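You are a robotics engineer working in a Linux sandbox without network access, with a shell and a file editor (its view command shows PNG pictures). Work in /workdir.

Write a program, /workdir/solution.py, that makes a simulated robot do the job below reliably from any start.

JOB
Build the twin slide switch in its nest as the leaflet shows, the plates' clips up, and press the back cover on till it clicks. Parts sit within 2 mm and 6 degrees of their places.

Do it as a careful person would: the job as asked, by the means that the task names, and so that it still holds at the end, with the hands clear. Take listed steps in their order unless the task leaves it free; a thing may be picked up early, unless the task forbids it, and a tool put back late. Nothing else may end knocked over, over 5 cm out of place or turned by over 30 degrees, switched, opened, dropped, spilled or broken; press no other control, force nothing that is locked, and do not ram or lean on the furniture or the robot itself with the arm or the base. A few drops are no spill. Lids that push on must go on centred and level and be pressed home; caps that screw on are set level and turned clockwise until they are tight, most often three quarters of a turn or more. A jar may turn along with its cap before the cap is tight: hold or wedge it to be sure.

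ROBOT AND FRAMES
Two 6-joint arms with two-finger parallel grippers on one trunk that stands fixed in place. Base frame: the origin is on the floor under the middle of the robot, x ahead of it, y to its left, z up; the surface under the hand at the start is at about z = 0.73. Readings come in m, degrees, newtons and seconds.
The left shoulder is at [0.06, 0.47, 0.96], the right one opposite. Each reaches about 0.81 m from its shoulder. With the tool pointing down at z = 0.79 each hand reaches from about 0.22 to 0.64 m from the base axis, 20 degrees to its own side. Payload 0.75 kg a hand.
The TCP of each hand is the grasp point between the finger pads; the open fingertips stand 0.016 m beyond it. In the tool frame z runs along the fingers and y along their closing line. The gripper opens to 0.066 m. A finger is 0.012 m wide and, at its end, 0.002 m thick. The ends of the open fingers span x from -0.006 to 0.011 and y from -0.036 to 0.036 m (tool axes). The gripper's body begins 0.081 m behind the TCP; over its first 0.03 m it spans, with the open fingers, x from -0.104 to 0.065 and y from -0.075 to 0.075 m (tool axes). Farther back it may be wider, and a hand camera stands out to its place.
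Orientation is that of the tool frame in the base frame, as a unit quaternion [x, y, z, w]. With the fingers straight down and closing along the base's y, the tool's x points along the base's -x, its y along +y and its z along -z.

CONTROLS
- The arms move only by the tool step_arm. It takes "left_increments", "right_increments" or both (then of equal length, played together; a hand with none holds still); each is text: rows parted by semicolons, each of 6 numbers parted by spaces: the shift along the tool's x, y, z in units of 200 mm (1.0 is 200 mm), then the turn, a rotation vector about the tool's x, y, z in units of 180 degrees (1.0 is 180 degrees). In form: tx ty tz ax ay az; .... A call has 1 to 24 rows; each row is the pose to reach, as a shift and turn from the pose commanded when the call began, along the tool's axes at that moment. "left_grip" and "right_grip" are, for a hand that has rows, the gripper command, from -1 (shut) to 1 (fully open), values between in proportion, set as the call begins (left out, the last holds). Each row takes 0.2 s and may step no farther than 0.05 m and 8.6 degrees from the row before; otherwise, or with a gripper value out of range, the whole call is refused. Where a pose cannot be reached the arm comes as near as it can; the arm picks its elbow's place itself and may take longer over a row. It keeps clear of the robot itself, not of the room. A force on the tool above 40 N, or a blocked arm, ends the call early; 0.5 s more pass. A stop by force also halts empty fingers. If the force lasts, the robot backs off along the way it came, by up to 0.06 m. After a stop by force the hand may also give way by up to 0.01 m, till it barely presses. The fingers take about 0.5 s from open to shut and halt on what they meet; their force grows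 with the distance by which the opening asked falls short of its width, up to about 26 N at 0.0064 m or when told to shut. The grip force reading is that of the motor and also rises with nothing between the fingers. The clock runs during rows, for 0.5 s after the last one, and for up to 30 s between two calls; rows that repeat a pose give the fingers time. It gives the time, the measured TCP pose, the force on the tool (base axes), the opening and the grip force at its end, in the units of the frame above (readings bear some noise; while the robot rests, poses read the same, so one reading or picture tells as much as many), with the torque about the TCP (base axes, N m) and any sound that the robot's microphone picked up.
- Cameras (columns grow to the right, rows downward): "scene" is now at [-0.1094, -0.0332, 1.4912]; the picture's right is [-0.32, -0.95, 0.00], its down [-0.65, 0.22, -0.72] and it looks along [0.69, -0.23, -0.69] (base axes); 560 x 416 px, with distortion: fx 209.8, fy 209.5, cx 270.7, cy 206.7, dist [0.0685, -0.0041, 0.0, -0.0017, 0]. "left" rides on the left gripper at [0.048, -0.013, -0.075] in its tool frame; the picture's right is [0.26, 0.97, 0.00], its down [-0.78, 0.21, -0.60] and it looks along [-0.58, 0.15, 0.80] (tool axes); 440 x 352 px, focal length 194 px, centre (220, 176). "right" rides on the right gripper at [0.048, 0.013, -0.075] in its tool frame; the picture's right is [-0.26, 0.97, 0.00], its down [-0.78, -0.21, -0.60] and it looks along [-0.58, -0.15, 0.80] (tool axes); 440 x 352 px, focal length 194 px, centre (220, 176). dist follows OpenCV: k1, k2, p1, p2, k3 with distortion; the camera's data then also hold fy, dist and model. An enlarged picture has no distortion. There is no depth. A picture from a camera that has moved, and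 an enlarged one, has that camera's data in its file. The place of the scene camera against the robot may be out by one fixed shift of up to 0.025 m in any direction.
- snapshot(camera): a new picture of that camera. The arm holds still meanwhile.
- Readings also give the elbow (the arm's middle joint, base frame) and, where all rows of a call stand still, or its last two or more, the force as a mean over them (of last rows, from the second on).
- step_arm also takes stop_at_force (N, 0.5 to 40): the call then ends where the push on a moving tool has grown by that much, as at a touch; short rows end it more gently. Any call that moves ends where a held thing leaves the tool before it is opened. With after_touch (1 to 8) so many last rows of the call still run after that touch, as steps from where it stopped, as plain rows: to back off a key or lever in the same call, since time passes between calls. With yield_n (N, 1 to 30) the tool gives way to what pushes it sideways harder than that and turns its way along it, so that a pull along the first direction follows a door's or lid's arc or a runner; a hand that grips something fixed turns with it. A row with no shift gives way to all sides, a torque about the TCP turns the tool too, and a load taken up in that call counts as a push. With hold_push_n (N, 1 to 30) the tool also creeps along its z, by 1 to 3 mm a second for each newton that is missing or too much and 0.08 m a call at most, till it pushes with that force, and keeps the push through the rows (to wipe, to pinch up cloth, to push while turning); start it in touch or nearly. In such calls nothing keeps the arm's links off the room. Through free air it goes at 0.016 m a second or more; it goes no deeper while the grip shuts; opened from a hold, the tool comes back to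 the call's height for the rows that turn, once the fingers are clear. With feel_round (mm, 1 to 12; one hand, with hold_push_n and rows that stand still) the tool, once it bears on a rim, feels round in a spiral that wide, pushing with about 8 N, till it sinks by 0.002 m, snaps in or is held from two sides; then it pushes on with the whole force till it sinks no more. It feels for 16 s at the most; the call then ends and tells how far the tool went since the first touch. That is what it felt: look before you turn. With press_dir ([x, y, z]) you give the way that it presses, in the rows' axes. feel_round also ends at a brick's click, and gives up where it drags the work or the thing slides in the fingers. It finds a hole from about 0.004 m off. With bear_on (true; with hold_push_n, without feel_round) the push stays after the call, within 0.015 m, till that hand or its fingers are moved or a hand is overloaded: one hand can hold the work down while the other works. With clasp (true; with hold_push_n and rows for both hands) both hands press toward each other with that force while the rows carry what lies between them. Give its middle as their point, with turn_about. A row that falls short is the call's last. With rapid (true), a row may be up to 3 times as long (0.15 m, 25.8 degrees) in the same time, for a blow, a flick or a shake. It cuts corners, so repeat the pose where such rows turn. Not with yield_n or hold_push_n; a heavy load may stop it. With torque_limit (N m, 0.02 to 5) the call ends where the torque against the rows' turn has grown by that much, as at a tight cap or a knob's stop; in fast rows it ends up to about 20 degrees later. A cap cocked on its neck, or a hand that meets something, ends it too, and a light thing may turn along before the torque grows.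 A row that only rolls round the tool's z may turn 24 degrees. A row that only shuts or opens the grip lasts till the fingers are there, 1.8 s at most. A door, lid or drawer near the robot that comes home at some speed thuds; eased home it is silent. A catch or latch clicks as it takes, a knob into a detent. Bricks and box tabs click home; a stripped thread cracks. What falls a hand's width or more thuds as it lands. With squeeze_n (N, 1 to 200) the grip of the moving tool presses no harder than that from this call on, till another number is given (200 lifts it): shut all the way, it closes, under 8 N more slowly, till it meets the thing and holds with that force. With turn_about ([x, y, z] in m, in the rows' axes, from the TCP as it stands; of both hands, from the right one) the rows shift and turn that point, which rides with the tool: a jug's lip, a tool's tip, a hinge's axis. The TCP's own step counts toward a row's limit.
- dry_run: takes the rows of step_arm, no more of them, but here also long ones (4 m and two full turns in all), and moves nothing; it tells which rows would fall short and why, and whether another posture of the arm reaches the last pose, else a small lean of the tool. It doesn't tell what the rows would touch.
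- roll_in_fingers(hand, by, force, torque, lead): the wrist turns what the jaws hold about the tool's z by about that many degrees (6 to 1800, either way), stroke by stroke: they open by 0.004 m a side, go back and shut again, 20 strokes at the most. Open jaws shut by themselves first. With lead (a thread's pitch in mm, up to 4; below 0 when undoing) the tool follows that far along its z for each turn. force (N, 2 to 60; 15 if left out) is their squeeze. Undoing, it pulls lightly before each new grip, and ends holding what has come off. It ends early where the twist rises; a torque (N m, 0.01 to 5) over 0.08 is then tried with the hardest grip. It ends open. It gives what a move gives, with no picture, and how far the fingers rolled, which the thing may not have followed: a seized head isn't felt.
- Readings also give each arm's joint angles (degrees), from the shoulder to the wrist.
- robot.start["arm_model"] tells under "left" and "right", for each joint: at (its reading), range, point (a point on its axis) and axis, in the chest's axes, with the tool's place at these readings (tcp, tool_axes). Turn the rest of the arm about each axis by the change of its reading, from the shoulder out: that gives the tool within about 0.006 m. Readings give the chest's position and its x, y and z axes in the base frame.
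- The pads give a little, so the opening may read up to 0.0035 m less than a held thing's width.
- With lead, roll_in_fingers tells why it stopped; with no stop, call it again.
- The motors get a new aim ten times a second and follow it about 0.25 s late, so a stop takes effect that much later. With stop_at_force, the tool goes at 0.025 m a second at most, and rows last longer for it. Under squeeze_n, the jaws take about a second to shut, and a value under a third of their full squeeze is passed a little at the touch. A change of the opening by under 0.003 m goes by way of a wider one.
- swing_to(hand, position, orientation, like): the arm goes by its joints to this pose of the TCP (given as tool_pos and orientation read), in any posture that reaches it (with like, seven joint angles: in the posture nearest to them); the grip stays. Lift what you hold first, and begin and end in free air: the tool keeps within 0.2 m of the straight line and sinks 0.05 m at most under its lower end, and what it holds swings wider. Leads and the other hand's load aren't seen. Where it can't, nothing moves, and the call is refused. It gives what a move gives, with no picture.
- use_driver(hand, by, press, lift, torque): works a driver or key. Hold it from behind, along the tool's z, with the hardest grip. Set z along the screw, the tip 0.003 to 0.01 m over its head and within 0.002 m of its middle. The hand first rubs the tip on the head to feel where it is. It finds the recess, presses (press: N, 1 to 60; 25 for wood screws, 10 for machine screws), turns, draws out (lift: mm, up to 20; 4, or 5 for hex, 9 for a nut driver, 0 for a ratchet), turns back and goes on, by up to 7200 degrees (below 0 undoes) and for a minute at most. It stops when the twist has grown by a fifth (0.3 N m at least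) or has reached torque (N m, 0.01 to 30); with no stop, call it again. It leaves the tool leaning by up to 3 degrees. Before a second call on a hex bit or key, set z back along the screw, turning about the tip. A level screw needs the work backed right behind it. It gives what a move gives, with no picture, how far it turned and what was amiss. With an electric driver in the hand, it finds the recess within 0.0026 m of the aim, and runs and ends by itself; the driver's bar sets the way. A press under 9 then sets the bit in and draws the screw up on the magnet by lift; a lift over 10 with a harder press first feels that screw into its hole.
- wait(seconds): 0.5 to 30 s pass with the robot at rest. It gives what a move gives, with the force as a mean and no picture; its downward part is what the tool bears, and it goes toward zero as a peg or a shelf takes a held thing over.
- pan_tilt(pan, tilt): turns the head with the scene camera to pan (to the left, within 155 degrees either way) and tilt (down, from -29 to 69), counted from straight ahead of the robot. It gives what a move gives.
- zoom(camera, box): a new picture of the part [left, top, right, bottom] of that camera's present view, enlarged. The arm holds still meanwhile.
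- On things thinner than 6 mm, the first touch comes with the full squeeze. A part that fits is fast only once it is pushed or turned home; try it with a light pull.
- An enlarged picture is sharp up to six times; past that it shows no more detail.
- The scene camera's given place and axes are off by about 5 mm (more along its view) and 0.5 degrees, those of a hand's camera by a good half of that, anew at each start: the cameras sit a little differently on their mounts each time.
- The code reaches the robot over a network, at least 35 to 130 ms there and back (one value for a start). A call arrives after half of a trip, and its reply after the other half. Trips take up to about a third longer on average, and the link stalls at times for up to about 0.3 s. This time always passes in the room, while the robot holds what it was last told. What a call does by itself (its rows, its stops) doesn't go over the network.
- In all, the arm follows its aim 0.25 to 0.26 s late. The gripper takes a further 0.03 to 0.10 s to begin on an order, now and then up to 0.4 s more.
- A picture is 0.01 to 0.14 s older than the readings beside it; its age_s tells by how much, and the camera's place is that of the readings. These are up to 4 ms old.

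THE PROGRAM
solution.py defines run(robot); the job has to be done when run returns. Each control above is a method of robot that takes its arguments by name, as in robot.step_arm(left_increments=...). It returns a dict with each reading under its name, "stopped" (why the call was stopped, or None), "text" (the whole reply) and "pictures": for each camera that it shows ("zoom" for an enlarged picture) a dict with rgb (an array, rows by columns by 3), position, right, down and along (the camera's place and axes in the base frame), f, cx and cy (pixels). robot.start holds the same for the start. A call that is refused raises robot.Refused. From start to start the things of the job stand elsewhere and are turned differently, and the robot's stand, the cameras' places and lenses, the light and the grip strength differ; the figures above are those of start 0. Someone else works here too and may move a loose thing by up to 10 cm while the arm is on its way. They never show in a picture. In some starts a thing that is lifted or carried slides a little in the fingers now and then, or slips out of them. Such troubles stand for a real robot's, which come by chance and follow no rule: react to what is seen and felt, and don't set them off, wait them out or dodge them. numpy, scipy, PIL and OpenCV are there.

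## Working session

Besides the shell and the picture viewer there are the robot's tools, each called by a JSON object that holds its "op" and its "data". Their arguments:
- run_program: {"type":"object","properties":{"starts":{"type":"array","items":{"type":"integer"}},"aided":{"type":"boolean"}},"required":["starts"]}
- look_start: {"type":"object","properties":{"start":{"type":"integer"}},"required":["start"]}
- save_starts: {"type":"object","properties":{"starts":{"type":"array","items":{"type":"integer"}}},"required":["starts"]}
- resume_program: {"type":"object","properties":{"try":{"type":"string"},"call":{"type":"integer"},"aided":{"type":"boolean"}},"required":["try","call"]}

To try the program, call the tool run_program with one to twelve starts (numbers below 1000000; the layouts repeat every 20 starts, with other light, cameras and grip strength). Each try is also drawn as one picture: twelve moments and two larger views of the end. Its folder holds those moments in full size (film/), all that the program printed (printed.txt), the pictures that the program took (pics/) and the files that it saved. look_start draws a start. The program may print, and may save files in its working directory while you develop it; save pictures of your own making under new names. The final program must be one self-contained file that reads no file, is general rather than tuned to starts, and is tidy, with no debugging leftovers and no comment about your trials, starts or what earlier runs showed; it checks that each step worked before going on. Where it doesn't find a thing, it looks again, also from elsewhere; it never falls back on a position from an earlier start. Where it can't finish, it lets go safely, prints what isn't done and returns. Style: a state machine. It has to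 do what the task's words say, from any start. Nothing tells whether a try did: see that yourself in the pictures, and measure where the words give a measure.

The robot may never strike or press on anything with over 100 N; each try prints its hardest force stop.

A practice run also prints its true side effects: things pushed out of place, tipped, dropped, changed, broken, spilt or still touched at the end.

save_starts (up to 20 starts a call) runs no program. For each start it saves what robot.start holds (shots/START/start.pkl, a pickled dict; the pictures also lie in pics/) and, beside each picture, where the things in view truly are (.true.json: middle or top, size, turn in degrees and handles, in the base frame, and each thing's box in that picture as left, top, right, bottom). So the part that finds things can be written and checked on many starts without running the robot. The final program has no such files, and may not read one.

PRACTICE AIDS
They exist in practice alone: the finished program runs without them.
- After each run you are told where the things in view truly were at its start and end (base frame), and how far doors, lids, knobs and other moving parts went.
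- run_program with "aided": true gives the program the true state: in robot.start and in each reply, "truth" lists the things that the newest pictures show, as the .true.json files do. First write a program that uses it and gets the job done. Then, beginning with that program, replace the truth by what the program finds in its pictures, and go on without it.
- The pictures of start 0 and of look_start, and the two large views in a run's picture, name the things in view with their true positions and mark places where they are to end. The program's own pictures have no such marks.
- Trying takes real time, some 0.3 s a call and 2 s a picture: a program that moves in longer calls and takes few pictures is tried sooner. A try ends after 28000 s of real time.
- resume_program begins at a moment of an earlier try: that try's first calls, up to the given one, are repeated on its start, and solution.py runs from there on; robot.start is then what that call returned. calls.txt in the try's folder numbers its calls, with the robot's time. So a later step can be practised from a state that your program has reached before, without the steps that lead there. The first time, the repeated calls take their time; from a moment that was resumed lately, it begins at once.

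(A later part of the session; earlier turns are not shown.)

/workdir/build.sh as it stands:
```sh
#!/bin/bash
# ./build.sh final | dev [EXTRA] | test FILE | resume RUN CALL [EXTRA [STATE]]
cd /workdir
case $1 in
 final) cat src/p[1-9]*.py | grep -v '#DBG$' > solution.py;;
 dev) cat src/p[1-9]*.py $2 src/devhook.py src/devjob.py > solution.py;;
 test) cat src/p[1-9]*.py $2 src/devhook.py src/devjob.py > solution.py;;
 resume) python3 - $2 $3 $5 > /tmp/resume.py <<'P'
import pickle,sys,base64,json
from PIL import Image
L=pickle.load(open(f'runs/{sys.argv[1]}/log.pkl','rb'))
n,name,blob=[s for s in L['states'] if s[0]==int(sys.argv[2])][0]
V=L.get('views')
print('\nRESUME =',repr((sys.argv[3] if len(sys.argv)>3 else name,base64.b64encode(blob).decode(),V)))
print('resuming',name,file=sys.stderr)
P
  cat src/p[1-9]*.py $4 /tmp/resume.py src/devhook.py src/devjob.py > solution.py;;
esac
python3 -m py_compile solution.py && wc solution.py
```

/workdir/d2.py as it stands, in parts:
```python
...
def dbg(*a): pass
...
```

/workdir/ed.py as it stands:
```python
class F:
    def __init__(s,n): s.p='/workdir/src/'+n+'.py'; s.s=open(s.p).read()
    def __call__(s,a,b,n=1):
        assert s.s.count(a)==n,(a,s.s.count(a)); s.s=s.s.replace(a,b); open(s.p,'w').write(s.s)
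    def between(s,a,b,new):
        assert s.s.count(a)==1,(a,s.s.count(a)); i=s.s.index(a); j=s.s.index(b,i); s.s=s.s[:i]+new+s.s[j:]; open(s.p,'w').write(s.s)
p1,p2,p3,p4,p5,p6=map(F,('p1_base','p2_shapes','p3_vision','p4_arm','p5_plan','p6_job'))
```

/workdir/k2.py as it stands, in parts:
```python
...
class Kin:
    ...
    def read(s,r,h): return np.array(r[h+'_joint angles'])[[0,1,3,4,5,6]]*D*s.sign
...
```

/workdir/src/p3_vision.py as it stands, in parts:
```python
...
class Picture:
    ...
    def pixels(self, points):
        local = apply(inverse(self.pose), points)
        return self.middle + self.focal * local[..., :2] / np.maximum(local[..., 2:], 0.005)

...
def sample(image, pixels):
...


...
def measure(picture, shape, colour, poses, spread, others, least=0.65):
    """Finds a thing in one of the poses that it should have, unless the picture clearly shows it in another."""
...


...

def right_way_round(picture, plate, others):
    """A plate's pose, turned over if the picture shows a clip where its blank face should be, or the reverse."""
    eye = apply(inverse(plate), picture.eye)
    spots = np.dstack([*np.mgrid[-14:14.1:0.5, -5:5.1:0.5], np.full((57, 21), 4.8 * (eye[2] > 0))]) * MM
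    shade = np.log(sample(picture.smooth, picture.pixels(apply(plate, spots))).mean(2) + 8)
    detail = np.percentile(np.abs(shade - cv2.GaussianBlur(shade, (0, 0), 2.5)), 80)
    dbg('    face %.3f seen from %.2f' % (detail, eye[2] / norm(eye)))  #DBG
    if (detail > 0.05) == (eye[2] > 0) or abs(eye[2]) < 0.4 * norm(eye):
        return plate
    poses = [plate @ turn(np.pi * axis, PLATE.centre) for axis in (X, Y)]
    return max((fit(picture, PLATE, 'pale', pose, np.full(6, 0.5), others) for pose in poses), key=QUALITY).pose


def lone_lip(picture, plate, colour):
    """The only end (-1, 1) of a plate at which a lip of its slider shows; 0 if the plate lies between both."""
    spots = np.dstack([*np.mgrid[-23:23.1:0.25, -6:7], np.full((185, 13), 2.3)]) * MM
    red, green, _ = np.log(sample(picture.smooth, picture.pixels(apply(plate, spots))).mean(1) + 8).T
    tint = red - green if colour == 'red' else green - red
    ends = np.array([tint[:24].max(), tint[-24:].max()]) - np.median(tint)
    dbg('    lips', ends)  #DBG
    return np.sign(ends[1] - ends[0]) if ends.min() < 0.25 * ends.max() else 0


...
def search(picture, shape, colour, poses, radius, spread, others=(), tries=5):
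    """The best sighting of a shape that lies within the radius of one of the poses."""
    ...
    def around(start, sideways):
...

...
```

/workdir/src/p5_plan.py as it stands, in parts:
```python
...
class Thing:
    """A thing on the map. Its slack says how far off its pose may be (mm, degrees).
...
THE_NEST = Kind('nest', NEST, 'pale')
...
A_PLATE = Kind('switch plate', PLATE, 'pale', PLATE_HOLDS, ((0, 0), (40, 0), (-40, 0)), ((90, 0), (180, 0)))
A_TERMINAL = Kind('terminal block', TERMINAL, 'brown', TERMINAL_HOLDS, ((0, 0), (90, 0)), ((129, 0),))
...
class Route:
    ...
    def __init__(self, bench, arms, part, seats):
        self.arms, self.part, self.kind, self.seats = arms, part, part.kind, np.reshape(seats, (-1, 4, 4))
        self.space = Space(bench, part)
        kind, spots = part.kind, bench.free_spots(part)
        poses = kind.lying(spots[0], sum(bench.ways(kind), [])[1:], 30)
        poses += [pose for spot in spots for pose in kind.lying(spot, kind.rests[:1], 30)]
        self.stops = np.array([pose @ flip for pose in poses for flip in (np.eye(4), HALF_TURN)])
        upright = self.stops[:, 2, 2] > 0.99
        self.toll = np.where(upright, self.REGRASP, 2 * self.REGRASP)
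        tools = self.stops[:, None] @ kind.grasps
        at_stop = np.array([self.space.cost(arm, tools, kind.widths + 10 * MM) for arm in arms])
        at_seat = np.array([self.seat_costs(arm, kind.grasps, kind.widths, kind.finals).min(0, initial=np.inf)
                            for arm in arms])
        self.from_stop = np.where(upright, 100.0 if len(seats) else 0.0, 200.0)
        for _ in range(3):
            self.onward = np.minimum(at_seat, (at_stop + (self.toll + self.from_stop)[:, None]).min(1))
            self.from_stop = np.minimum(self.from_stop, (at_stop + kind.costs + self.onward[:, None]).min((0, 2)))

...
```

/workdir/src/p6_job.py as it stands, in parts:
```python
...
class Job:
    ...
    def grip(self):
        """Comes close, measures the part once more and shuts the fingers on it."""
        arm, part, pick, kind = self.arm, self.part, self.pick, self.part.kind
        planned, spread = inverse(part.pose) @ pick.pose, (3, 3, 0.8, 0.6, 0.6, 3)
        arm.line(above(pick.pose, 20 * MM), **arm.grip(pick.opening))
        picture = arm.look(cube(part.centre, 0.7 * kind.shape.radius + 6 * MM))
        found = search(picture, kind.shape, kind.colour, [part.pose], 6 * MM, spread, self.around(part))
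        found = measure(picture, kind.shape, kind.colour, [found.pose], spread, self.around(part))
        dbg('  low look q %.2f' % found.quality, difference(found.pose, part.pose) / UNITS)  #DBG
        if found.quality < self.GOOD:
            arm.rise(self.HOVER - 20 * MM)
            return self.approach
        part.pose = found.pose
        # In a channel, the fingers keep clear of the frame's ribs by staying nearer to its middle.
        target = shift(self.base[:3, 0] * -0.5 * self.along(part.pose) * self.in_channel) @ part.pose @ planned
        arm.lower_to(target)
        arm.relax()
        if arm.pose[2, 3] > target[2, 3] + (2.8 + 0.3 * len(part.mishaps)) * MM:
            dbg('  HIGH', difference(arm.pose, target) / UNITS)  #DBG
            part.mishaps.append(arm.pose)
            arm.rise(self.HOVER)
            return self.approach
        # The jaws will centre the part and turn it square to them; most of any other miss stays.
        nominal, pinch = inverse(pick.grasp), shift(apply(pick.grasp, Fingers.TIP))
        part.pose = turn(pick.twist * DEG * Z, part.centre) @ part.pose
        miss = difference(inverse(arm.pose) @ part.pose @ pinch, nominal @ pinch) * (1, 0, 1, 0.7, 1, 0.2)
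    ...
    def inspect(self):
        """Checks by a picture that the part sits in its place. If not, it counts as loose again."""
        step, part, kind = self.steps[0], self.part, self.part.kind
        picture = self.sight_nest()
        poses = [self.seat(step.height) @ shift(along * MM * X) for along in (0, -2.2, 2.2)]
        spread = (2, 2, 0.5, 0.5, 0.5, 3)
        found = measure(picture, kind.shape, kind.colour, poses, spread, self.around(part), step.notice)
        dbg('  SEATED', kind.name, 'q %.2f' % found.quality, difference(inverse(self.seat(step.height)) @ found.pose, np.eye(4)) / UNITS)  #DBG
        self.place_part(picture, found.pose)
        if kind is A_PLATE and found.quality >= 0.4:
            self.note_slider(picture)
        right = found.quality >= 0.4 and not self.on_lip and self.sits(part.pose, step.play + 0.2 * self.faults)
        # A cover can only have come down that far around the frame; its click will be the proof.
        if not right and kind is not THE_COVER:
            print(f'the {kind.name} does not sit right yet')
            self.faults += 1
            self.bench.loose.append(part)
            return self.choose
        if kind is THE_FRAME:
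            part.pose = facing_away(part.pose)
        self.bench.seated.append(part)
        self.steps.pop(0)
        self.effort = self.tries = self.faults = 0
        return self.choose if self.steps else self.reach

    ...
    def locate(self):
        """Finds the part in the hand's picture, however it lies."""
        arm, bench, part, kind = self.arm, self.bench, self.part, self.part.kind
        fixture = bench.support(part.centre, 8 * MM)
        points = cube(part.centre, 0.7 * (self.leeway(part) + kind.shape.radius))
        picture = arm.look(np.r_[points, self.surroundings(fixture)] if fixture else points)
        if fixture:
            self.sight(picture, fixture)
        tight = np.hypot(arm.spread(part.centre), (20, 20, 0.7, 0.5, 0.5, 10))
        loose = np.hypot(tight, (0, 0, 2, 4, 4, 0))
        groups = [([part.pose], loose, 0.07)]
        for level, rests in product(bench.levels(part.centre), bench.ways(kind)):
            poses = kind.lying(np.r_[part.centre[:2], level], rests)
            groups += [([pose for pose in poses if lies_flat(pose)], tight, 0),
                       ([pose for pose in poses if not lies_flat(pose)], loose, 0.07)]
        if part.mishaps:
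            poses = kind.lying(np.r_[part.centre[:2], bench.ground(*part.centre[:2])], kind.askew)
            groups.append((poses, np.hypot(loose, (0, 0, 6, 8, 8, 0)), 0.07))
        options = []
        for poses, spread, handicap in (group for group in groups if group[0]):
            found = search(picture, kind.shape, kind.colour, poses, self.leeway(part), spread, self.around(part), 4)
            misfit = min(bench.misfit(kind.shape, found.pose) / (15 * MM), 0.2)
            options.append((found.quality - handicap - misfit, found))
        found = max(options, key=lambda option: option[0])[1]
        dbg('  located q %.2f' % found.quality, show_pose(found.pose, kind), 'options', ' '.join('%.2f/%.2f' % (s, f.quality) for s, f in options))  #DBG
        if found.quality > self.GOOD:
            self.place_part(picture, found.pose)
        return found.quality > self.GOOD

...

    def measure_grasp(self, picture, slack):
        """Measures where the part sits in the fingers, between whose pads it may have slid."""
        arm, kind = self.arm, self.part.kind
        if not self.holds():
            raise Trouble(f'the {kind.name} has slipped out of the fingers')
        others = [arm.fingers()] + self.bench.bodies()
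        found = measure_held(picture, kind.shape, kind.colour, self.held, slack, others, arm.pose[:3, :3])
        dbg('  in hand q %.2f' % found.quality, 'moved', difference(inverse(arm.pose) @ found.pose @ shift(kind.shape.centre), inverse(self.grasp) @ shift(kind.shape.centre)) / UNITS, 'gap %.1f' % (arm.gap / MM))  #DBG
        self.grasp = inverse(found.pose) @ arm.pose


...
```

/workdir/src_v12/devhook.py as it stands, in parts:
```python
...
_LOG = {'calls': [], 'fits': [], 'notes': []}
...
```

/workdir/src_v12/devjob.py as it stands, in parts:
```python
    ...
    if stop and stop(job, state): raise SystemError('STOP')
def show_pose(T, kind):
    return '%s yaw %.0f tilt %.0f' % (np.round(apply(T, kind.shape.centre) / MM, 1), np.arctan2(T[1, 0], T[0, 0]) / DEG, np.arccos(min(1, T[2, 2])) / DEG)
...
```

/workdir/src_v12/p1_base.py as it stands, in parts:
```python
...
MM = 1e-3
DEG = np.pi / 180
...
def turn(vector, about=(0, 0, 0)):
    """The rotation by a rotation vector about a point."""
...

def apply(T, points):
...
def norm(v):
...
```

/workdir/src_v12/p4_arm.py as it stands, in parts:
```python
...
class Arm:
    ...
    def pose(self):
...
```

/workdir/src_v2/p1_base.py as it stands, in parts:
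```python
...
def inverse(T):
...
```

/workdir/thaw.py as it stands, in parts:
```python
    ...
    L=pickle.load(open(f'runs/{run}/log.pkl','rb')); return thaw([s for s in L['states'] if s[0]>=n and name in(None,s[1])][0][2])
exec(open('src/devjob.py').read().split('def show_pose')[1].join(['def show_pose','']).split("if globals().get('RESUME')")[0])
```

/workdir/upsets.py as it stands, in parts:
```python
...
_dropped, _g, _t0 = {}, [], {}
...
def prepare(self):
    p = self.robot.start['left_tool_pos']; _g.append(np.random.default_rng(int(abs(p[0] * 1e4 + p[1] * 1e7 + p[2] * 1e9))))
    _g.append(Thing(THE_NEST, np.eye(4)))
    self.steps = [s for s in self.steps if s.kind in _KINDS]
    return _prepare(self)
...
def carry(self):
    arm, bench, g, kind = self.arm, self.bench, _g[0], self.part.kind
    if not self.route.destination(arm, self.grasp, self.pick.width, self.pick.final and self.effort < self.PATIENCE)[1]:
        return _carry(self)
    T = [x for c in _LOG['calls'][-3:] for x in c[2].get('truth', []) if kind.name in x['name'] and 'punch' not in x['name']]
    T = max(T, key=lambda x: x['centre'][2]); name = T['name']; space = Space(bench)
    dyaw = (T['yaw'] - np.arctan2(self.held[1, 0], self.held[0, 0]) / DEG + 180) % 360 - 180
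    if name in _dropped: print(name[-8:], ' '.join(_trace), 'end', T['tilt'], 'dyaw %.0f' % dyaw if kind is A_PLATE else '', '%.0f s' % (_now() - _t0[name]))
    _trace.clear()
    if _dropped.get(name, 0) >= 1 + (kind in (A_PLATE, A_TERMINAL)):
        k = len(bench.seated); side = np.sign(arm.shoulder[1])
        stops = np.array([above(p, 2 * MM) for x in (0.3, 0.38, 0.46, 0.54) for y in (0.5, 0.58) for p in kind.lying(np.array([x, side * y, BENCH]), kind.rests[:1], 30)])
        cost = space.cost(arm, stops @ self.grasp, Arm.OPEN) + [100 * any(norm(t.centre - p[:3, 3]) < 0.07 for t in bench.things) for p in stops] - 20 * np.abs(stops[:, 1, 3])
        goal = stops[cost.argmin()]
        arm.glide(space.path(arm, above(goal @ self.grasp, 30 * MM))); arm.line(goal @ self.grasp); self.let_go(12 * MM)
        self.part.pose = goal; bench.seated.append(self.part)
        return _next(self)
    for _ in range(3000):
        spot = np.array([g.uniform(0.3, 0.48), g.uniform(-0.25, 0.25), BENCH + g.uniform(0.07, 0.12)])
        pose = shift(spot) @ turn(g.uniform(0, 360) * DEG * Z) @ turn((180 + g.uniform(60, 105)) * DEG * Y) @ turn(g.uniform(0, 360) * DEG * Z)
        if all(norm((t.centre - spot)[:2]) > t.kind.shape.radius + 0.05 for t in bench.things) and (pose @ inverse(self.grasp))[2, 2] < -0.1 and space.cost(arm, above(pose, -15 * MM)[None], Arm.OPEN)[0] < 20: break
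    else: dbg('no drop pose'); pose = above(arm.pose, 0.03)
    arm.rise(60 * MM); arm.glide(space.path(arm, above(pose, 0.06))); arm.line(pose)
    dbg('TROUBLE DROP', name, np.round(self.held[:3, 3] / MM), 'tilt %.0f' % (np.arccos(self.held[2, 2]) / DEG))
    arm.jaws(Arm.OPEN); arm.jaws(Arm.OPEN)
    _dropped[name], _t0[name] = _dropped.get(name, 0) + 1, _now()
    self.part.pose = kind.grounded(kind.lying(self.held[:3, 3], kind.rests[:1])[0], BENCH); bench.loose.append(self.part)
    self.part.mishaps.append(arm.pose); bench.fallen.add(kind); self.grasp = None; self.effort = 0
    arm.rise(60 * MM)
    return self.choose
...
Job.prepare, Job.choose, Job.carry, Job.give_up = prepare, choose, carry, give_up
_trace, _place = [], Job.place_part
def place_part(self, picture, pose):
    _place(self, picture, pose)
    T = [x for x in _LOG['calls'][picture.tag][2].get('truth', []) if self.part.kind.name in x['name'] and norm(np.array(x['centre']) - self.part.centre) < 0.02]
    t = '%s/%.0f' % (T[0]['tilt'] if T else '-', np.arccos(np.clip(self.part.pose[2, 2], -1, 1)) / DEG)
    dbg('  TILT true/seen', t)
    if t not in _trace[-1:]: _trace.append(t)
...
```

View /tmp/m.png

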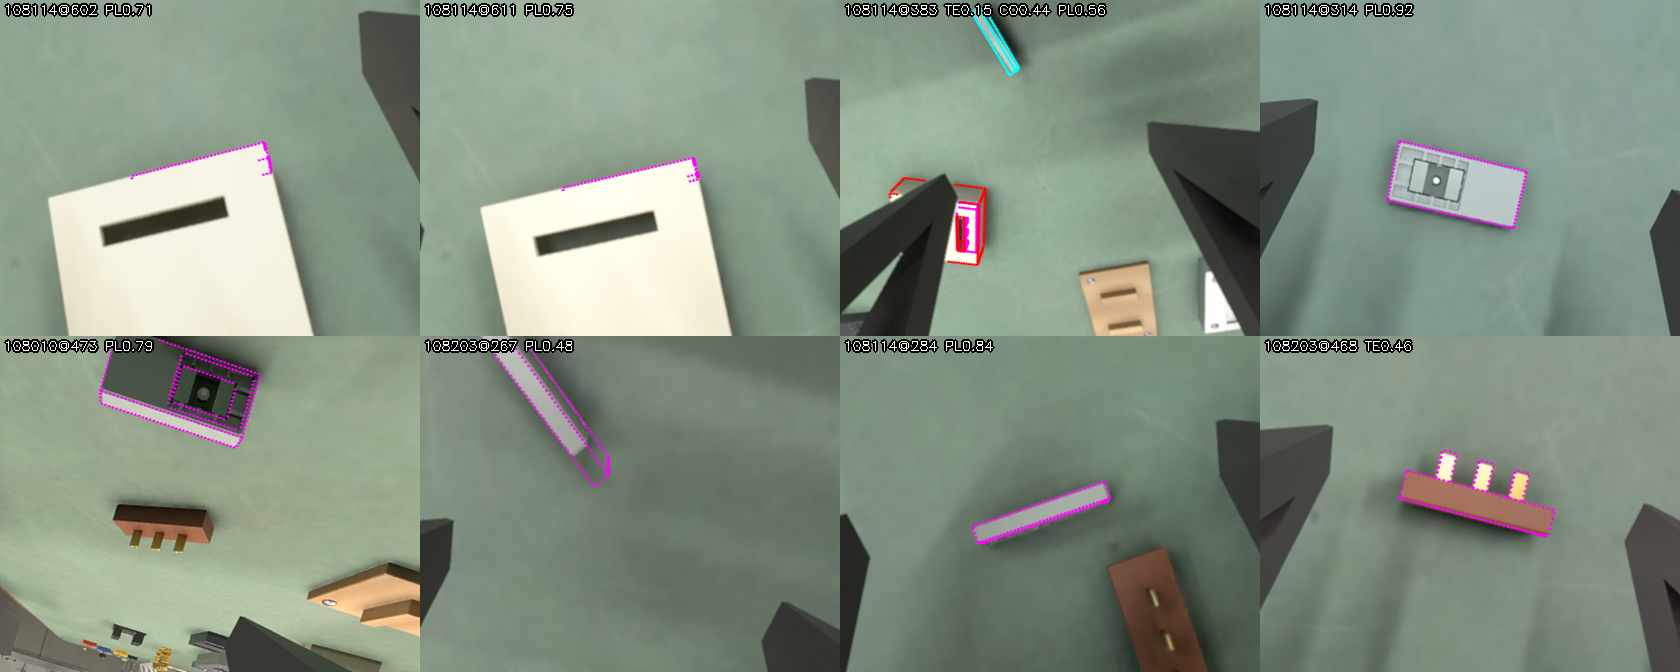

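```bash
cd /workdir && cat > a_.py <<'E'
from ed import *
p3.between("def right_way_round(","def lone_lip(",'''def wrong_face(picture, shape, pose):
    """Whether the picture shows a clip or pins where a flat part's blank underside should be, or the reverse."""
    eye = apply(inverse(pose), picture.eye)
    spots = np.dstack([*np.mgrid[-0.75:0.75:57j, -0.6:0.6:21j], np.full((57, 21), eye[2] > 0)]) * shape.high[0]
    shade = np.log(sample(picture.smooth, picture.pixels(apply(pose, spots))).mean(2) + 8)
    patterned = np.std(shade - cv2.GaussianBlur(shade, (0, 0), 4)) > 0.05
    return patterned != (eye[2] > 0) and abs(eye[2]) > 0.4 * norm(eye)


''')
p6.between("    def place_part(","    def measure_grasp(",'''    def turned_right(self, picture, found):
        """A sighting of the part, turned over if need be: the outline of a flat part is the same from both faces."""
        kind = self.part.kind
        two_faced = kind is A_PLATE or kind is A_TERMINAL and kind in self.bench.fallen
        if not two_faced or not wrong_face(picture, kind.shape, found.pose):
            return found
        poses = [found.pose @ turn(np.pi * axis, kind.shape.corners[0].mean(0)) for axis in (X, Y)]
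        return search(picture, kind.shape, kind.colour, poses, 0, np.ones(6), self.around(self.part))

''')
p6("""            misfit = min(bench.misfit(kind.shape, found.pose) / (15 * MM), 0.2)
""","""            found = self.turned_right(picture, found)
            misfit = min(bench.misfit(kind.shape, found.pose) / (15 * MM), 0.2)
""")
p6("""            self.place_part(picture, found.pose)
        return found.quality > self.GOOD
""","""            part.pose = found.pose
            trace(self, picture)  #DBG
        if part.pose[2, 2] < 0:
            bench.fallen.add(kind)
        return found.quality > self.GOOD
""")
p6("""        self.place_part(picture, found.pose)
        if kind is A_PLATE and""","""        part.pose = self.turned_right(picture, found).pose
        if kind is A_PLATE and""")
p6("""        found = search(picture, kind.shape, kind.colour, [part.pose], 6 * MM, spread, self.around(part))
        found = measure(picture, kind.shape, kind.colour, [found.pose], spread, self.around(part))
""","""        near = search(picture, kind.shape, kind.colour, [part.pose], 6 * MM, spread, self.around(part))
        found = measure(picture, kind.shape, kind.colour, [near.pose], spread, self.around(part))
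        if self.bench.misfit(kind.shape, found.pose) > self.bench.misfit(kind.shape, near.pose) + 3 * MM:
            found = near
""")
p5("        for _ in range(3):\n            self.onward","        for _ in range(5):\n            self.onward")
s=open('upsets.py').read()
s=s[:s.index("_trace, _place")]+'''_trace = []
def _note(self, t):
    if t not in _trace[-1:]: _trace.append(t)
TRACE = _note
'''
s=s.replace("    _g.append(Thing(THE_NEST, np.eye(4)))\n","    _g.append(Thing(THE_NEST, np.eye(4))); self.goal = np.eye(4)\n")
s=s.replace("for y in (0.5, 0.58)","for y in (0.46, 0.54)").replace("g.uniform(0.3, 0.48)","g.uniform(0.36, 0.5)")
open('upsets.py','w').write(s)
s=open('src/devjob.py').read()
s=s.replace("def show_pose(",'''def trace(job, picture):
    part = job.part
    T = [x for x in _LOG['calls'][picture.tag][2].get('truth', []) if part.kind.name in x['name'] and norm(np.array(x['centre']) - part.centre) < 0.03]
    t = '%s/%.0f' % (T[0]['tilt'] if T else '-', np.arccos(np.clip(part.pose[2, 2], -1, 1)) / DEG)
    dbg('  TILT true/seen', t)
    globals().get('TRACE', lambda *a: 0)(job, t)
def show_pose(''')
open('src/devjob.py','w').write(s)
E
python3 a_.py; echo "def trace(*a): pass" >> d2.py; export OMP_NUM_THREADS=1 OPENBLAS_NUM_THREADS=1; cat t_loc.py | head -40
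```

```text
# replays Job.locate on recorded approach pictures and compares with the truth
from d2 import *
import d2,io,zlib
def thaw(blob):
    u=pickle.Unpickler(io.BytesIO(zlib.decompress(blob))); u.persistent_load=lambda k: eval(k,vars(d2),{'robot':None}); j=u.load(); j.bench.letdowns=[]; return j
def show_pose(*a): return ''
d2.show_pose=show_pose; notes=[]; d2.dbg=lambda *a: notes.append(a)
K=os.environ.get('K','')
for run in sys.argv[1:]:
    L=pickle.load(open(f'runs/{run}/log.pkl','rb')); C=L['calls']
    Zs=dict(zip([n for n,c in enumerate(C) if c[0]=='zoom'],zooms(run))); o=run
    for n,name,blob in L['states']:
        if name!='approach': continue
        J=thaw(blob)
        if K not in J.part.kind.name: continue
        tag=next((k for k in Zs if k>n),None); old=[t for k,t in L['notes'] if k==tag and 'located' in t]
        if not old: continue
        arm=J.arm=J.pick.arm; arm.note(C[tag-1][2])
        def look(points):
            p=load(Zs[tag]); p.pose=arm.pose@arm.camera; return p
        arm.look=look; t0=time.time(); ok=J.locate(); q=float(notes[-1][0].split()[-1]); T=J.part.pose; c=J.part.centre
        off=np.r_[J.bench.nest.centre[0]-.49,0,0]
        tr=[t for t in C[tag][2].get('truth',[]) if J.part.kind.name.split()[-1] in t['name'] and J.part.kind.name.split()[0] in t['name']]
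        o+=' | %d %s q%.2f(%s)'%(tag,J.part.kind.name[:3],q,old[0].split()[2][1:])
        if tr and ok:
            t=min(tr,key=lambda t:norm(t['centre']-c+off)); e=(c-off-t['centre'])/MM; per=360 if J.part.kind is A_PLATE else 180
            o+=' z%+.1f t%.0f/%d y%.0f'%(e[2],np.arccos(min(1,T[2,2]))/DEG,t['tilt'],(np.arctan2(T[1,0],T[0,0])/DEG-t['yaw']+per/2)%per-per/2)+(' xy%s'%e[:2].round() if norm(e[:2])>9 else '')
        if tag>450: break
    print(o,flush=True)
```

```bash
cd /workdir && cat > a_.py <<'E'
from ed import *
p6("""        if part.pose[2, 2] < 0:
            bench.fallen.add(kind)
        return found""","""        return found""")
p6("""        seats = self.seats(step.release)
        routes""","""        bench.fallen |= {part.kind for part in parts if part.pose[2, 2] < 0}
        seats = self.seats(step.release)
        routes""")
E
python3 a_.py; export OMP_NUM_THREADS=1 OPENBLAS_NUM_THREADS=1; sed -i 's/if tag>450: break/if tag>int(os.environ.get("N",450)): break/; s/j=u.load();/j=u.load(); j.bench.fallen=getattr(j.bench,"fallen",set());/' t_loc.py; (K=term N=720 python3 t_loc.py 040_start108203 | tr '|' '\n' & K=plate N=500 python3 t_loc.py 040_start108010 040_start108114 | tr '|' '\n'; wait)
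```

```text
040_start108203 
 337 ter q0.86(.86) z+0.0 t0/0 y1 
 358 ter q0.83(.83) z-0.2 t0/0 y2 
 368 ter q0.79(.79) z-0.1 t0/0 y1 
 389 ter q0.01(.01) 
 398 ter q0.83(.83) z+0.1 t0/0 y1 
 417 ter q0.72(.82) z+0.1 t90/90 y4 
 423 ter q0.78(.78) z+0.5 t90/90 y2 
 429 ter q0.72(.80) z+0.2 t90/90 y4 
 433 ter q0.81(.81) z+0.5 t90/90 y2 
 462 ter q0.67(.80) z+1.4 t90/90 y2 
 468 ter q0.46(.46) z+0.7 t90/90 y1 
 474 ter q0.69(.80) z-0.2 t90/90 y2 
 480 ter q0.83(.83) z+0.0 t90/90 y3 
 486 ter q0.68(.81) z+1.1 t90/90 y1 
 492 ter q0.47(.47) z+0.6 t90/90 y1 
 519 ter q0.66(.79) z+1.3 t90/90 y3 
 525 ter q0.46(.46) z+0.6 t90/90 y1 
 531 ter q0.66(.81) z+1.0 t90/90 y1 
 537 ter q0.49(.49) z+0.7 t90/90 y1 
 564 ter q0.67(.81) z+0.9 t90/90 y1 
 570 ter q0.50(.50) z+0.4 t90/90 y2 
 576 ter q0.67(.74) z+1.2 t90/90 y2 
 582 ter q0.53(.53) z+0.5 t90/90 y2 
 588 ter q0.67(.82) z+1.1 t90/90 y1 
 594 ter q0.48(.48) z+0.6 t90/90 y1 
 621 ter q0.66(.81) z+0.9 t90/90 y2 
 627 ter q0.47(.47) z+0.6 t90/90 y1 
 633 ter q0.66(.80) z+0.9 t90/90 y2 
 639 ter q0.49(.49) z+0.6 t90/90 y1 
 666 ter q0.67(.76) z+0.1 t90/90 y3 
 672 ter q0.82(.82) z-0.1 t90/90 y3 
 678 ter q0.67(.80) z-0.2 t90/90 y2 
 684 ter q0.83(.83) z-0.0 t90/90 y3 
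 690 ter q0.67(.82) z+1.3 t90/90 y2 
 696 ter q0.45(.45) 
 711 ter q0.68(.80) z-0.4 t90/90 y2
040_start108010 
 188 swi q0.90(.90) z+0.1 t0/0 y-0 
 211 swi q0.00(.00) 
 220 swi q0.78(.81) z+1.0 t0/0 y-0 
 224 swi q0.91(.91) z+0.2 t0/0 y-1 
 245 swi q0.00(.00) 
 251 swi q0.81(.81) z+0.1 t180/180 y-180 
 261 swi q0.81(.81) z+0.1 t180/180 y180 
 271 swi q0.83(.83) z+0.2 t180/180 y180 
 281 swi q0.81(.81) z+0.3 t180/180 y0 
 291 swi q0.83(.82) z+0.1 t180/180 y180 
 301 swi q0.83(.82) z+0.3 t180/180 y-0 
 311 swi q0.81(.81) z+0.2 t180/180 y-0 
 321 swi q0.84(.84) z+0.2 t180/180 y-0 
 331 swi q0.83(.83) z+0.1 t180/180 y-0 
 346 swi q0.78(.77) 
 350 swi q0.79(.78) 
 365 swi q0.84(.84) z-0.6 t180/180 y-1 
 369 swi q0.81(.81) z-0.5 t180/180 y-1 
 384 swi q0.55(.55) 
 387 swi q0.81(.81) 
 411 swi q0.71(.71) 
 440 swi q0.66(.66) z-0.2 t180/180 y179 xy[-0. 10.] 
 446 swi q0.86(.86) z+0.9 t180/180 y-1 
 473 swi q0.55(.59) z-0.8 t90/90 y-1 xy[-0.  9.] 
 498 swi q0.87(.86) z+0.2 t0/0 y-1 
 504 swi q0.89(.88) z+0.2 t0/0 y-0
040_start108114 
 225 swi q0.89(.89) z+0.3 t0/0 y-0 
 246 swi q0.04(.04) 
 252 swi q0.90(.91) z+0.3 t0/0 y-0 
 275 swi q0.01(.01) 
 284 swi q0.84(.84) z+0.6 t94/90 y180 
 288 swi q0.67(.71) z+0.6 t90/90 y0 
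 314 swi q0.91(.92) z+0.3 t0/0 y0 
 318 swi q0.84(.84) z+0.1 t0/0 y0 
 337 swi q0.33(.33) 
 346 swi q0.19(.19) 
 354 swi q0.04(.04) 
 486 swi q0.10(.13) 
 518 swi q0.23(.23)
```

```bash
cd /workdir && ./build.sh dev upsets.py
```

```text
  2024  13806 110274 solution.py
```

{"op": "run_program", "data": {"starts": [109010,109114,109203,109308,109417,109519,109615,109707], "aided": true}}

```text
start 109010: the program ran to its end; ended at 1592 s after 747 calls; force stops 0; side effects: sl block0 on the floor; picture: runs/041_start109010/film.png
truly, at the start (base frame, m): slide switch frame middle [0.356, 0.07, 0.74], turned 65.0 degrees; green slider middle [0.395, 0.251, 0.742], turned -99.0 degrees; red slider middle [0.465, 0.116, 0.742], turned -77.0 degrees; staked switch plate middle [0.471, -0.105, 0.746], turned -90.0 degrees; terminal block middle [0.619, -0.131, 0.739], turned 12.0 degrees; staked switch plate middle [0.519, -0.105, 0.746], turned -90.0 degrees; terminal block middle [0.341, -0.098, 0.739], turned -150.0 degrees; back cover middle [0.56, -0.28, 0.742], turned -71.0 degrees; nest insert middle [0.465, -0.395, 0.737], turned -94.0 degrees
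truly, at the end (base frame, m): slide switch frame middle [0.283, 0.536, 0.74], turned -120.0 degrees; green slider middle [0.395, 0.251, 0.742], turned -99.0 degrees; red slider middle [0.363, 0.535, 0.743], turned -90.0 degrees; staked switch plate middle [0.445, 0.536, 0.732], turned 60.0 degrees; staked switch plate middle [0.524, 0.535, 0.732], turned 30.0 degrees; terminal block middle [0.286, -0.545, 0.739], turned -178.0 degrees; back cover middle [0.443, 0.455, 0.742], turned 180.0 degrees; die spring middle [0.46, -0.695, 0.752], turned -90.0 degrees; nest insert middle [0.465, -0.395, 0.737], turned -94.0 degrees; die spring middle [0.46, -0.76, 0.752], turned -90.0 degrees
ch frame 98/98 0/0 end 0  82 s
d slider 90/90 0/0 end 1  86 s
ch plate 0/0 end 1 dyaw -1 31 s
ch plate 0/0 end 0 dyaw 0 90 s
ch plate 180/180 90/90 0/0 end 0 dyaw 1 271 s
al block 0/0 end 0  37 s
al block 0/0 end 1  61 s
no hand can get at the terminal block
the terminal block is nowhere to be seen
the terminal block is nowhere to be seen
no hand can get at the terminal block
the terminal block is nowhere to be seen
GAVE UP terminal block 
Not done: seating the terminal block, seating the back cover, pressing the cover home.
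ck cover 180/180 90/90 end 90  130 s

start 109114: the program ran to its end; ended at 2056 s after 839 calls; force stops 0; side effects: none; picture: runs/041_start109114/film.png
truly, at the start (base frame, m): slide switch frame middle [0.571, 0.126, 0.74], turned 164.0 degrees; green slider middle [0.548, 0.382, 0.742], turned 85.0 degrees; red slider middle [0.353, 0.179, 0.742], turned 119.0 degrees; staked switch plate middle [0.471, -0.105, 0.746], turned -90.0 degrees; terminal block middle [0.585, -0.23, 0.739], turned 151.0 degrees; staked switch plate middle [0.519, -0.105, 0.746], turned -90.0 degrees; terminal block middle [0.402, 0.054, 0.739], turned -35.0 degrees; back cover middle [0.351, -0.23, 0.742], turned -23.0 degrees; nest insert middle [0.465, -0.395, 0.737], turned -94.0 degrees
truly, at the end (base frame, m): slide switch frame middle [0.281, 0.533, 0.74], turned 30.0 degrees; green slider middle [0.548, 0.382, 0.742], turned 85.0 degrees; red slider middle [0.364, 0.533, 0.743], turned 180.0 degrees; staked switch plate middle [0.394, 0.2, 0.732], turned 76.0 degrees; terminal block middle [0.287, -0.547, 0.739], turned -2.0 degrees; staked switch plate middle [0.442, 0.533, 0.732], turned 60.0 degrees; terminal block middle [0.523, 0.535, 0.739], turned 31.0 degrees; back cover middle [0.445, -0.546, 0.742], turned -150.0 degrees; die spring middle [0.46, -0.695, 0.752], turned -90.0 degrees; nest insert middle [0.465, -0.395, 0.737], turned -94.0 degrees; die spring middle [0.46, -0.76, 0.752], turned -90.0 degrees; punch plate middle [0.56, -0.735, 0.743], turned -87.0 degrees; guide pillar middle [0.65, -0.38, 0.78], turned -90.0 degrees; guide pillar middle [0.65, -0.34, 0.78], turned -90.0 degrees; leaflet middle [0.827, -0.56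, 0.863], turned -90.0 degrees
ch frame 0/0 end 1  22 s
d slider 74/74 0/0 end 0  102 s
ch plate 0/0 end 1 dyaw -0 248 s
ch plate 90/90 0/0 end 0 dyaw -0 270 s
the switch plate is nowhere to be seen
the switch plate is nowhere to be seen
the switch plate is nowhere to be seen
GAVE UP switch plate 
Not done: seating the switch plate, seating the terminal block, seating the terminal block, seating the back cover, pressing the cover home.
al block 0/0 end 0  57 s
al block 0/0 end 0  36 s
al block 0/0 end 0  80 s
ck cover 180/180 90/90 end 90  95 s

start 109203: the program ran to its end; ended at 1412 s after 652 calls; force stops 0; side effects: none; picture: runs/041_start109203/film.png
truly, at the start (base frame, m): slide switch frame middle [0.59, 0.296, 0.74], turned -119.0 degrees; green slider middle [0.505, 0.08, 0.742], turned -33.0 degrees; red slider middle [0.588, 0.145, 0.742], turned 111.0 degrees; staked switch plate middle [0.47, -0.148, 0.746], turned -83.0 degrees; terminal block middle [0.504, -0.312, 0.739], turned -156.0 degrees; staked switch plate middle [0.519, -0.162, 0.746], turned -88.0 degrees; terminal block middle [0.402, -0.091, 0.739], turned -66.0 degrees; back cover middle [0.304, -0.165, 0.742], turned 137.0 degrees; nest insert middle [0.465, -0.445, 0.737], turned -94.0 degrees
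truly, at the end (base frame, m): slide switch frame middle [0.306, -0.544, 0.74], turned 179.0 degrees; green slider middle [0.505, 0.08, 0.742], turned -33.0 degrees; red slider middle [0.397, -0.54, 0.742], turned 18.0 degrees; staked switch plate middle [0.558, -0.546, 0.754], turned 90.0 degrees; terminal block middle [0.31, -0.464, 0.739], turned -149.0 degrees; terminal block middle [0.262, -0.23, 0.738], turned -170.0 degrees; back cover middle [0.391, -0.463, 0.742], turned 0.0 degrees; nest insert middle [0.465, -0.445, 0.737], turned -94.0 degrees; guide pillar middle [0.65, -0.43, 0.78], turned -90.0 degrees; guide pillar middle [0.65, -0.39, 0.78], turned -90.0 degrees; die spring middle [0.46, -0.745, 0.752], turned -90.0 degrees; die spring middle [0.46, -0.81, 0.752], turned -90.0 degrees; punch plate middle [0.56, -0.785, 0.743], turned -87.0 degrees
ch frame 0/0 end 0  22 s
d slider 90/90 74/74 0/0 end 0  150 s
ch plate 0/0 end 0 dyaw -1 27 s
ch plate 90/90 0/0 end 0 dyaw -0 106 s
ch plate 0/0 end 0 dyaw -0 157 s
al block 0/0 end 0  31 s
al block 0/0 end 1  56 s
no hand can get at the terminal block
the terminal block is nowhere to be seen
no hand can get at the terminal block
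the terminal block is nowhere to be seen
the terminal block is nowhere to be seen
GAVE UP terminal block 
Not done: seating the terminal block, seating the back cover, pressing the cover home.
ck cover 0/0 end 0  30 s

start 109308: the program ran to its end; ended at 2385 s after 1015 calls; force stops 0; side effects: none; picture: runs/041_start109308/film.png
truly, at the start (base frame, m): slide switch frame middle [0.323, -0.017, 0.74], turned 106.0 degrees; green slider middle [0.611, 0.421, 0.742], turned 148.0 degrees; red slider middle [0.476, 0.267, 0.742], turned -11.0 degrees; staked switch plate middle [0.471, -0.005, 0.746], turned -90.0 degrees; terminal block middle [0.395, 0.11, 0.739], turned -141.0 degrees; staked switch plate middle [0.515, -0.004, 0.746], turned -79.0 degrees; terminal block middle [0.57, 0.165, 0.739], turned 132.0 degrees; back cover middle [0.502, -0.136, 0.742], turned 128.0 degrees; nest insert middle [0.465, -0.295, 0.737], turned -94.0 degrees; guide pillar middle [0.65, -0.24, 0.78], turned -90.0 degrees; guide pillar middle [0.65, -0.28, 0.78], turned -90.0 degrees
truly, at the end (base frame, m): slide switch frame middle [0.371, 0.544, 0.74], turned 0.0 degrees; green slider middle [0.611, 0.421, 0.742], turned 148.0 degrees; red slider middle [0.451, 0.544, 0.742], turned 0.0 degrees; staked switch plate middle [0.364, 0.182, 0.748], turned 37.0 degrees; terminal block middle [0.371, 0.468, 0.739], turned -180.0 degrees; terminal block middle [0.292, 0.548, 0.739], turned 1.0 degrees; back cover middle [0.454, 0.47, 0.742], turned 180.0 degrees; die spring middle [0.46, -0.595, 0.752], turned -90.0 degrees; die spring middle [0.46, -0.66, 0.752], turned -90.0 degrees; leaflet middle [0.755, 0.146, 0.863], turned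 -78.0 degrees; nest insert middle [0.465, -0.295, 0.737], turned -94.0 degrees; punch plate middle [0.56, -0.635, 0.743], turned -87.0 degrees
ch frame 0/0 end 0  33 s
d slider 0/0 end 0  20 s
ch plate 0/0 end 1 dyaw 0 94 s
ch plate 90/97 90/103 90/90 90/87 90/90 0/0 end 0 dyaw -0 221 s
the switch plate is nowhere to be seen
the fingers missed the switch plate
the switch plate is nowhere to be seen
GAVE UP switch plate -/39 -/90 -/0
Not done: seating the switch plate, seating the terminal block, seating the terminal block, seating the back cover, pressing the cover home.
al block 0/0 end 1  51 s
al block 0/0 end 0  46 s
al block 90/90 0/0 end 1  123 s
ck cover 180/180 90/90 0/0 end 0  146 s

start 109417: the program ran to its end; ended at 1579 s after 763 calls; force stops 0; side effects: none; picture: runs/041_start109417/film.png
truly, at the start (base frame, m): slide switch frame middle [0.394, 0.32, 0.74], turned -167.0 degrees; green slider middle [0.583, 0.335, 0.742], turned 167.0 degrees; red slider middle [0.408, 0.057, 0.742], turned -94.0 degrees; staked switch plate middle [0.487, -0.119, 0.738], turned -92.0 degrees; terminal block middle [0.601, 0.103, 0.739], turned 147.0 degrees; staked switch plate middle [0.519, -0.105, 0.746], turned -90.0 degrees; terminal block middle [0.517, -0.209, 0.739], turned 144.0 degrees; back cover middle [0.408, -0.283, 0.742], turned -157.0 degrees
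truly, at the end (base frame, m): slide switch frame middle [0.359, -0.541, 0.74], turned 179.0 degrees; green slider middle [0.583, 0.335, 0.742], turned 167.0 degrees; red slider middle [0.288, 0.539, 0.743], turned 118.0 degrees; staked switch plate middle [0.45, 0.535, 0.732], turned 26.0 degrees; terminal block middle [0.287, 0.459, 0.739], turned -31.0 degrees; staked switch plate middle [0.369, 0.536, 0.732], turned 60.0 degrees; terminal block middle [0.528, 0.532, 0.739], turned -121.0 degrees; back cover middle [0.528, 0.454, 0.742], turned -93.0 degrees; die spring middle [0.46, -0.695, 0.752], turned -90.0 degrees; nest insert middle [0.465, -0.395, 0.737], turned -94.0 degrees; die spring middle [0.46, -0.76, 0.752], turned -90.0 degrees
ch frame 98/99 98/98 end 98  119 s
d slider 90/90 74/74 0/0 end 0  138 s
ch plate 0/0 end 0 dyaw -2 158 s
ch plate 13/0 13/15 0/0 end 0 dyaw -2 148 s
ch plate 180/180 90/90 0/0 end 0 dyaw -2 329 s
al block 0/0 end 0  99 s
al block 90/90 0/0 end 0  98 s
no hand can get at the terminal block
al block 90/92 90/89 0/2 end 0  229 s
ck cover 0/1 end 0  30 s

start 109519: the program ran to its end; ended at 1183 s after 590 calls; force stops 0; side effects: none; picture: runs/041_start109519/film.png
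truly, at the start (base frame, m): slide switch frame middle [0.413, 0.018, 0.74], turned -120.0 degrees; green slider middle [0.376, 0.172, 0.742], turned 109.0 degrees; red slider middle [0.501, 0.059, 0.742], turned -158.0 degrees; staked switch plate middle [0.487, -0.211, 0.738], turned -92.0 degrees; terminal block middle [0.401, -0.219, 0.739], turned 86.0 degrees; staked switch plate middle [0.52, -0.22, 0.746], turned -91.0 degrees; terminal block middle [0.582, -0.129, 0.739], turned -63.0 degrees; back cover middle [0.512, -0.376, 0.742], turned 87.0 degrees; nest insert middle [0.465, -0.495, 0.737], turned -94.0 degrees; guide pillar middle [0.65, -0.44, 0.78], turned -90.0 degrees; guide pillar middle [0.65, -0.48, 0.78], turned -90.0 degrees
truly, at the end (base frame, m): slide switch frame middle [0.304, -0.539, 0.74], turned -121.0 degrees; green slider middle [0.4, 0.176, 0.738], turned 102.0 degrees; red slider middle [0.386, -0.537, 0.742], turned -151.0 degrees; staked switch plate middle [0.468, -0.542, 0.74], turned 87.0 degrees; terminal block middle [0.384, -0.458, 0.739], turned 179.0 degrees; staked switch plate middle [0.543, -0.538, 0.732], turned 30.0 degrees; terminal block middle [0.304, -0.458, 0.739], turned 2.0 degrees; back cover middle [0.466, -0.457, 0.749], turned -1.0 degrees; nest insert middle [0.465, -0.495, 0.737], turned -94.0 degrees; guide pillar middle [0.65, -0.44, 0.78], turned -90.0 degrees; guide pillar middle [0.65, -0.48, 0.78], turned -90.0 degrees; die spring middle [0.46, -0.795, 0.752], turned -90.0 degrees; punch plate middle [0.56, -0.835, 0.743], turned -87.0 degrees; leaflet middle [0.827, -0.66, 0.863], turned -90.0 degrees; die spring middle [0.46, -0.86, 0.752], turned -90.0 degrees
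ch frame 0/0 end 1  23 s
d slider 0/0 end 0  174 s
ch plate 0/0 end 1 dyaw -1 136 s
ch plate 0/0 end 0 dyaw -1 91 s
ch plate 0/0 end 0 dyaw -1 172 s
al block 90/90 0/0 end 0  104 s
al block 0/0 end 2  31 s
al block 90/90 0/0 end 0  126 s
ck cover 0/0 end 0  32 s

start 109615: the program ran to its end; ended at 1291 s after 598 calls; force stops 0; side effects: none; picture: runs/041_start109615/film.png
truly, at the start (base frame, m): slide switch frame middle [0.283, 0.128, 0.74], turned 15.0 degrees; green slider middle [0.554, 0.331, 0.742], turned 149.0 degrees; red slider middle [0.545, 0.15, 0.742], turned -141.0 degrees; staked switch plate middle [0.484, -0.117, 0.738], turned -94.0 degrees; terminal block middle [0.326, -0.151, 0.739], turned -123.0 degrees; staked switch plate middle [0.519, -0.105, 0.746], turned -90.0 degrees; terminal block middle [0.509, -0.219, 0.739], turned 167.0 degrees; back cover middle [0.317, -0.033, 0.742], turned 109.0 degrees; nest insert middle [0.465, -0.395, 0.737], turned -94.0 degrees
truly, at the end (base frame, m): slide switch frame middle [0.295, 0.544, 0.74], turned 0.0 degrees; green slider middle [0.554, 0.331, 0.742], turned 149.0 degrees; red slider middle [0.377, 0.549, 0.742], turned 0.0 degrees; staked switch plate middle [0.296, -0.529, 0.732], turned 1.0 degrees; terminal block middle [0.457, -0.53, 0.739], turned -180.0 degrees; staked switch plate middle [0.457, 0.546, 0.732], turned 30.0 degrees; terminal block middle [0.377, -0.529, 0.739], turned 30.0 degrees; back cover middle [0.538, 0.551, 0.742], turned -149.0 degrees; die spring middle [0.46, -0.695, 0.752], turned -90.0 degrees; nest insert middle [0.465, -0.395, 0.737], turned -94.0 degrees; die spring middle [0.46, -0.76, 0.752], turned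 -90.0 degrees
ch frame 180/180 98/98 end 91  104 s
d slider 180/180 90/90 0/0 end 0  146 s
ch plate 0/0 end 0 dyaw -0 116 s
ch plate 90/85 0/0 end 1 dyaw 0 122 s
ch plate 180/179 90/90 0/0 end 0 dyaw 1 282 s
al block 0/3 end 0  55 s
al block 0/0 end 0  38 s
al block 0/2 end 0  71 s
ck cover 90/90 0/0 end 0  94 s

start 109707: the program ran to its end; ended at 995 s after 477 calls; force stops 0; side effects: none; picture: runs/041_start109707/film.png
truly, at the start (base frame, m): slide switch frame middle [0.484, 0.238, 0.74], turned -74.0 degrees; green slider middle [0.55, 0.421, 0.742], turned -25.0 degrees; red slider middle [0.395, 0.088, 0.742], turned 46.0 degrees; staked switch plate middle [0.481, 0.002, 0.743], turned -88.0 degrees; terminal block middle [0.584, -0.123, 0.739], turned 17.0 degrees; staked switch plate middle [0.519, -0.005, 0.746], turned -90.0 degrees; terminal block middle [0.481, -0.233, 0.739], turned 180.0 degrees; back cover middle [0.294, 0.056, 0.742], turned -139.0 degrees; nest insert middle [0.465, -0.295, 0.737], turned -94.0 degrees; guide pillar middle [0.65, -0.24, 0.78], turned -90.0 degrees; guide pillar middle [0.65, -0.28, 0.78], turned -90.0 degrees; staking punch middle [0.65, -0.32, 0.758], turned -90.0 degrees
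truly, at the end (base frame, m): slide switch frame middle [0.371, 0.53, 0.74], turned 180.0 degrees; green slider middle [0.55, 0.421, 0.742], turned -25.0 degrees; red slider middle [0.45, 0.529, 0.743], turned 0.0 degrees; staked switch plate middle [0.526, 0.533, 0.732], turned -1.0 degrees; terminal block middle [0.366, 0.455, 0.739], turned -1.0 degrees; staked switch plate middle [0.286, 0.535, 0.732], turned 120.0 degrees; terminal block middle [0.287, 0.454, 0.739], turned 179.0 degrees; back cover middle [0.446, 0.457, 0.742], turned 0.0 degrees; die spring middle [0.46, -0.595, 0.752], turned -90.0 degrees; die spring middle [0.46, -0.66, 0.752], turned -90.0 degrees; punch plate middle [0.56, -0.635, 0.743], turned -87.0 degrees; nest insert middle [0.465, -0.295, 0.737], turned -94.0 degrees
ch frame 0/0 end 0  34 s
d slider 0/0 0/1 end 0  28 s
ch plate 0/0 end 0 dyaw 0 28 s
ch plate 0/0 end 0 dyaw -0 95 s
ch plate 42/40 0/0 end 0 dyaw 0 216 s
al block 0/3 end 0  45 s
al block 0/0 end 0  44 s
al block 0/0 end 0  144 s
ck cover 90/90 0/0 end 0  82 s
```

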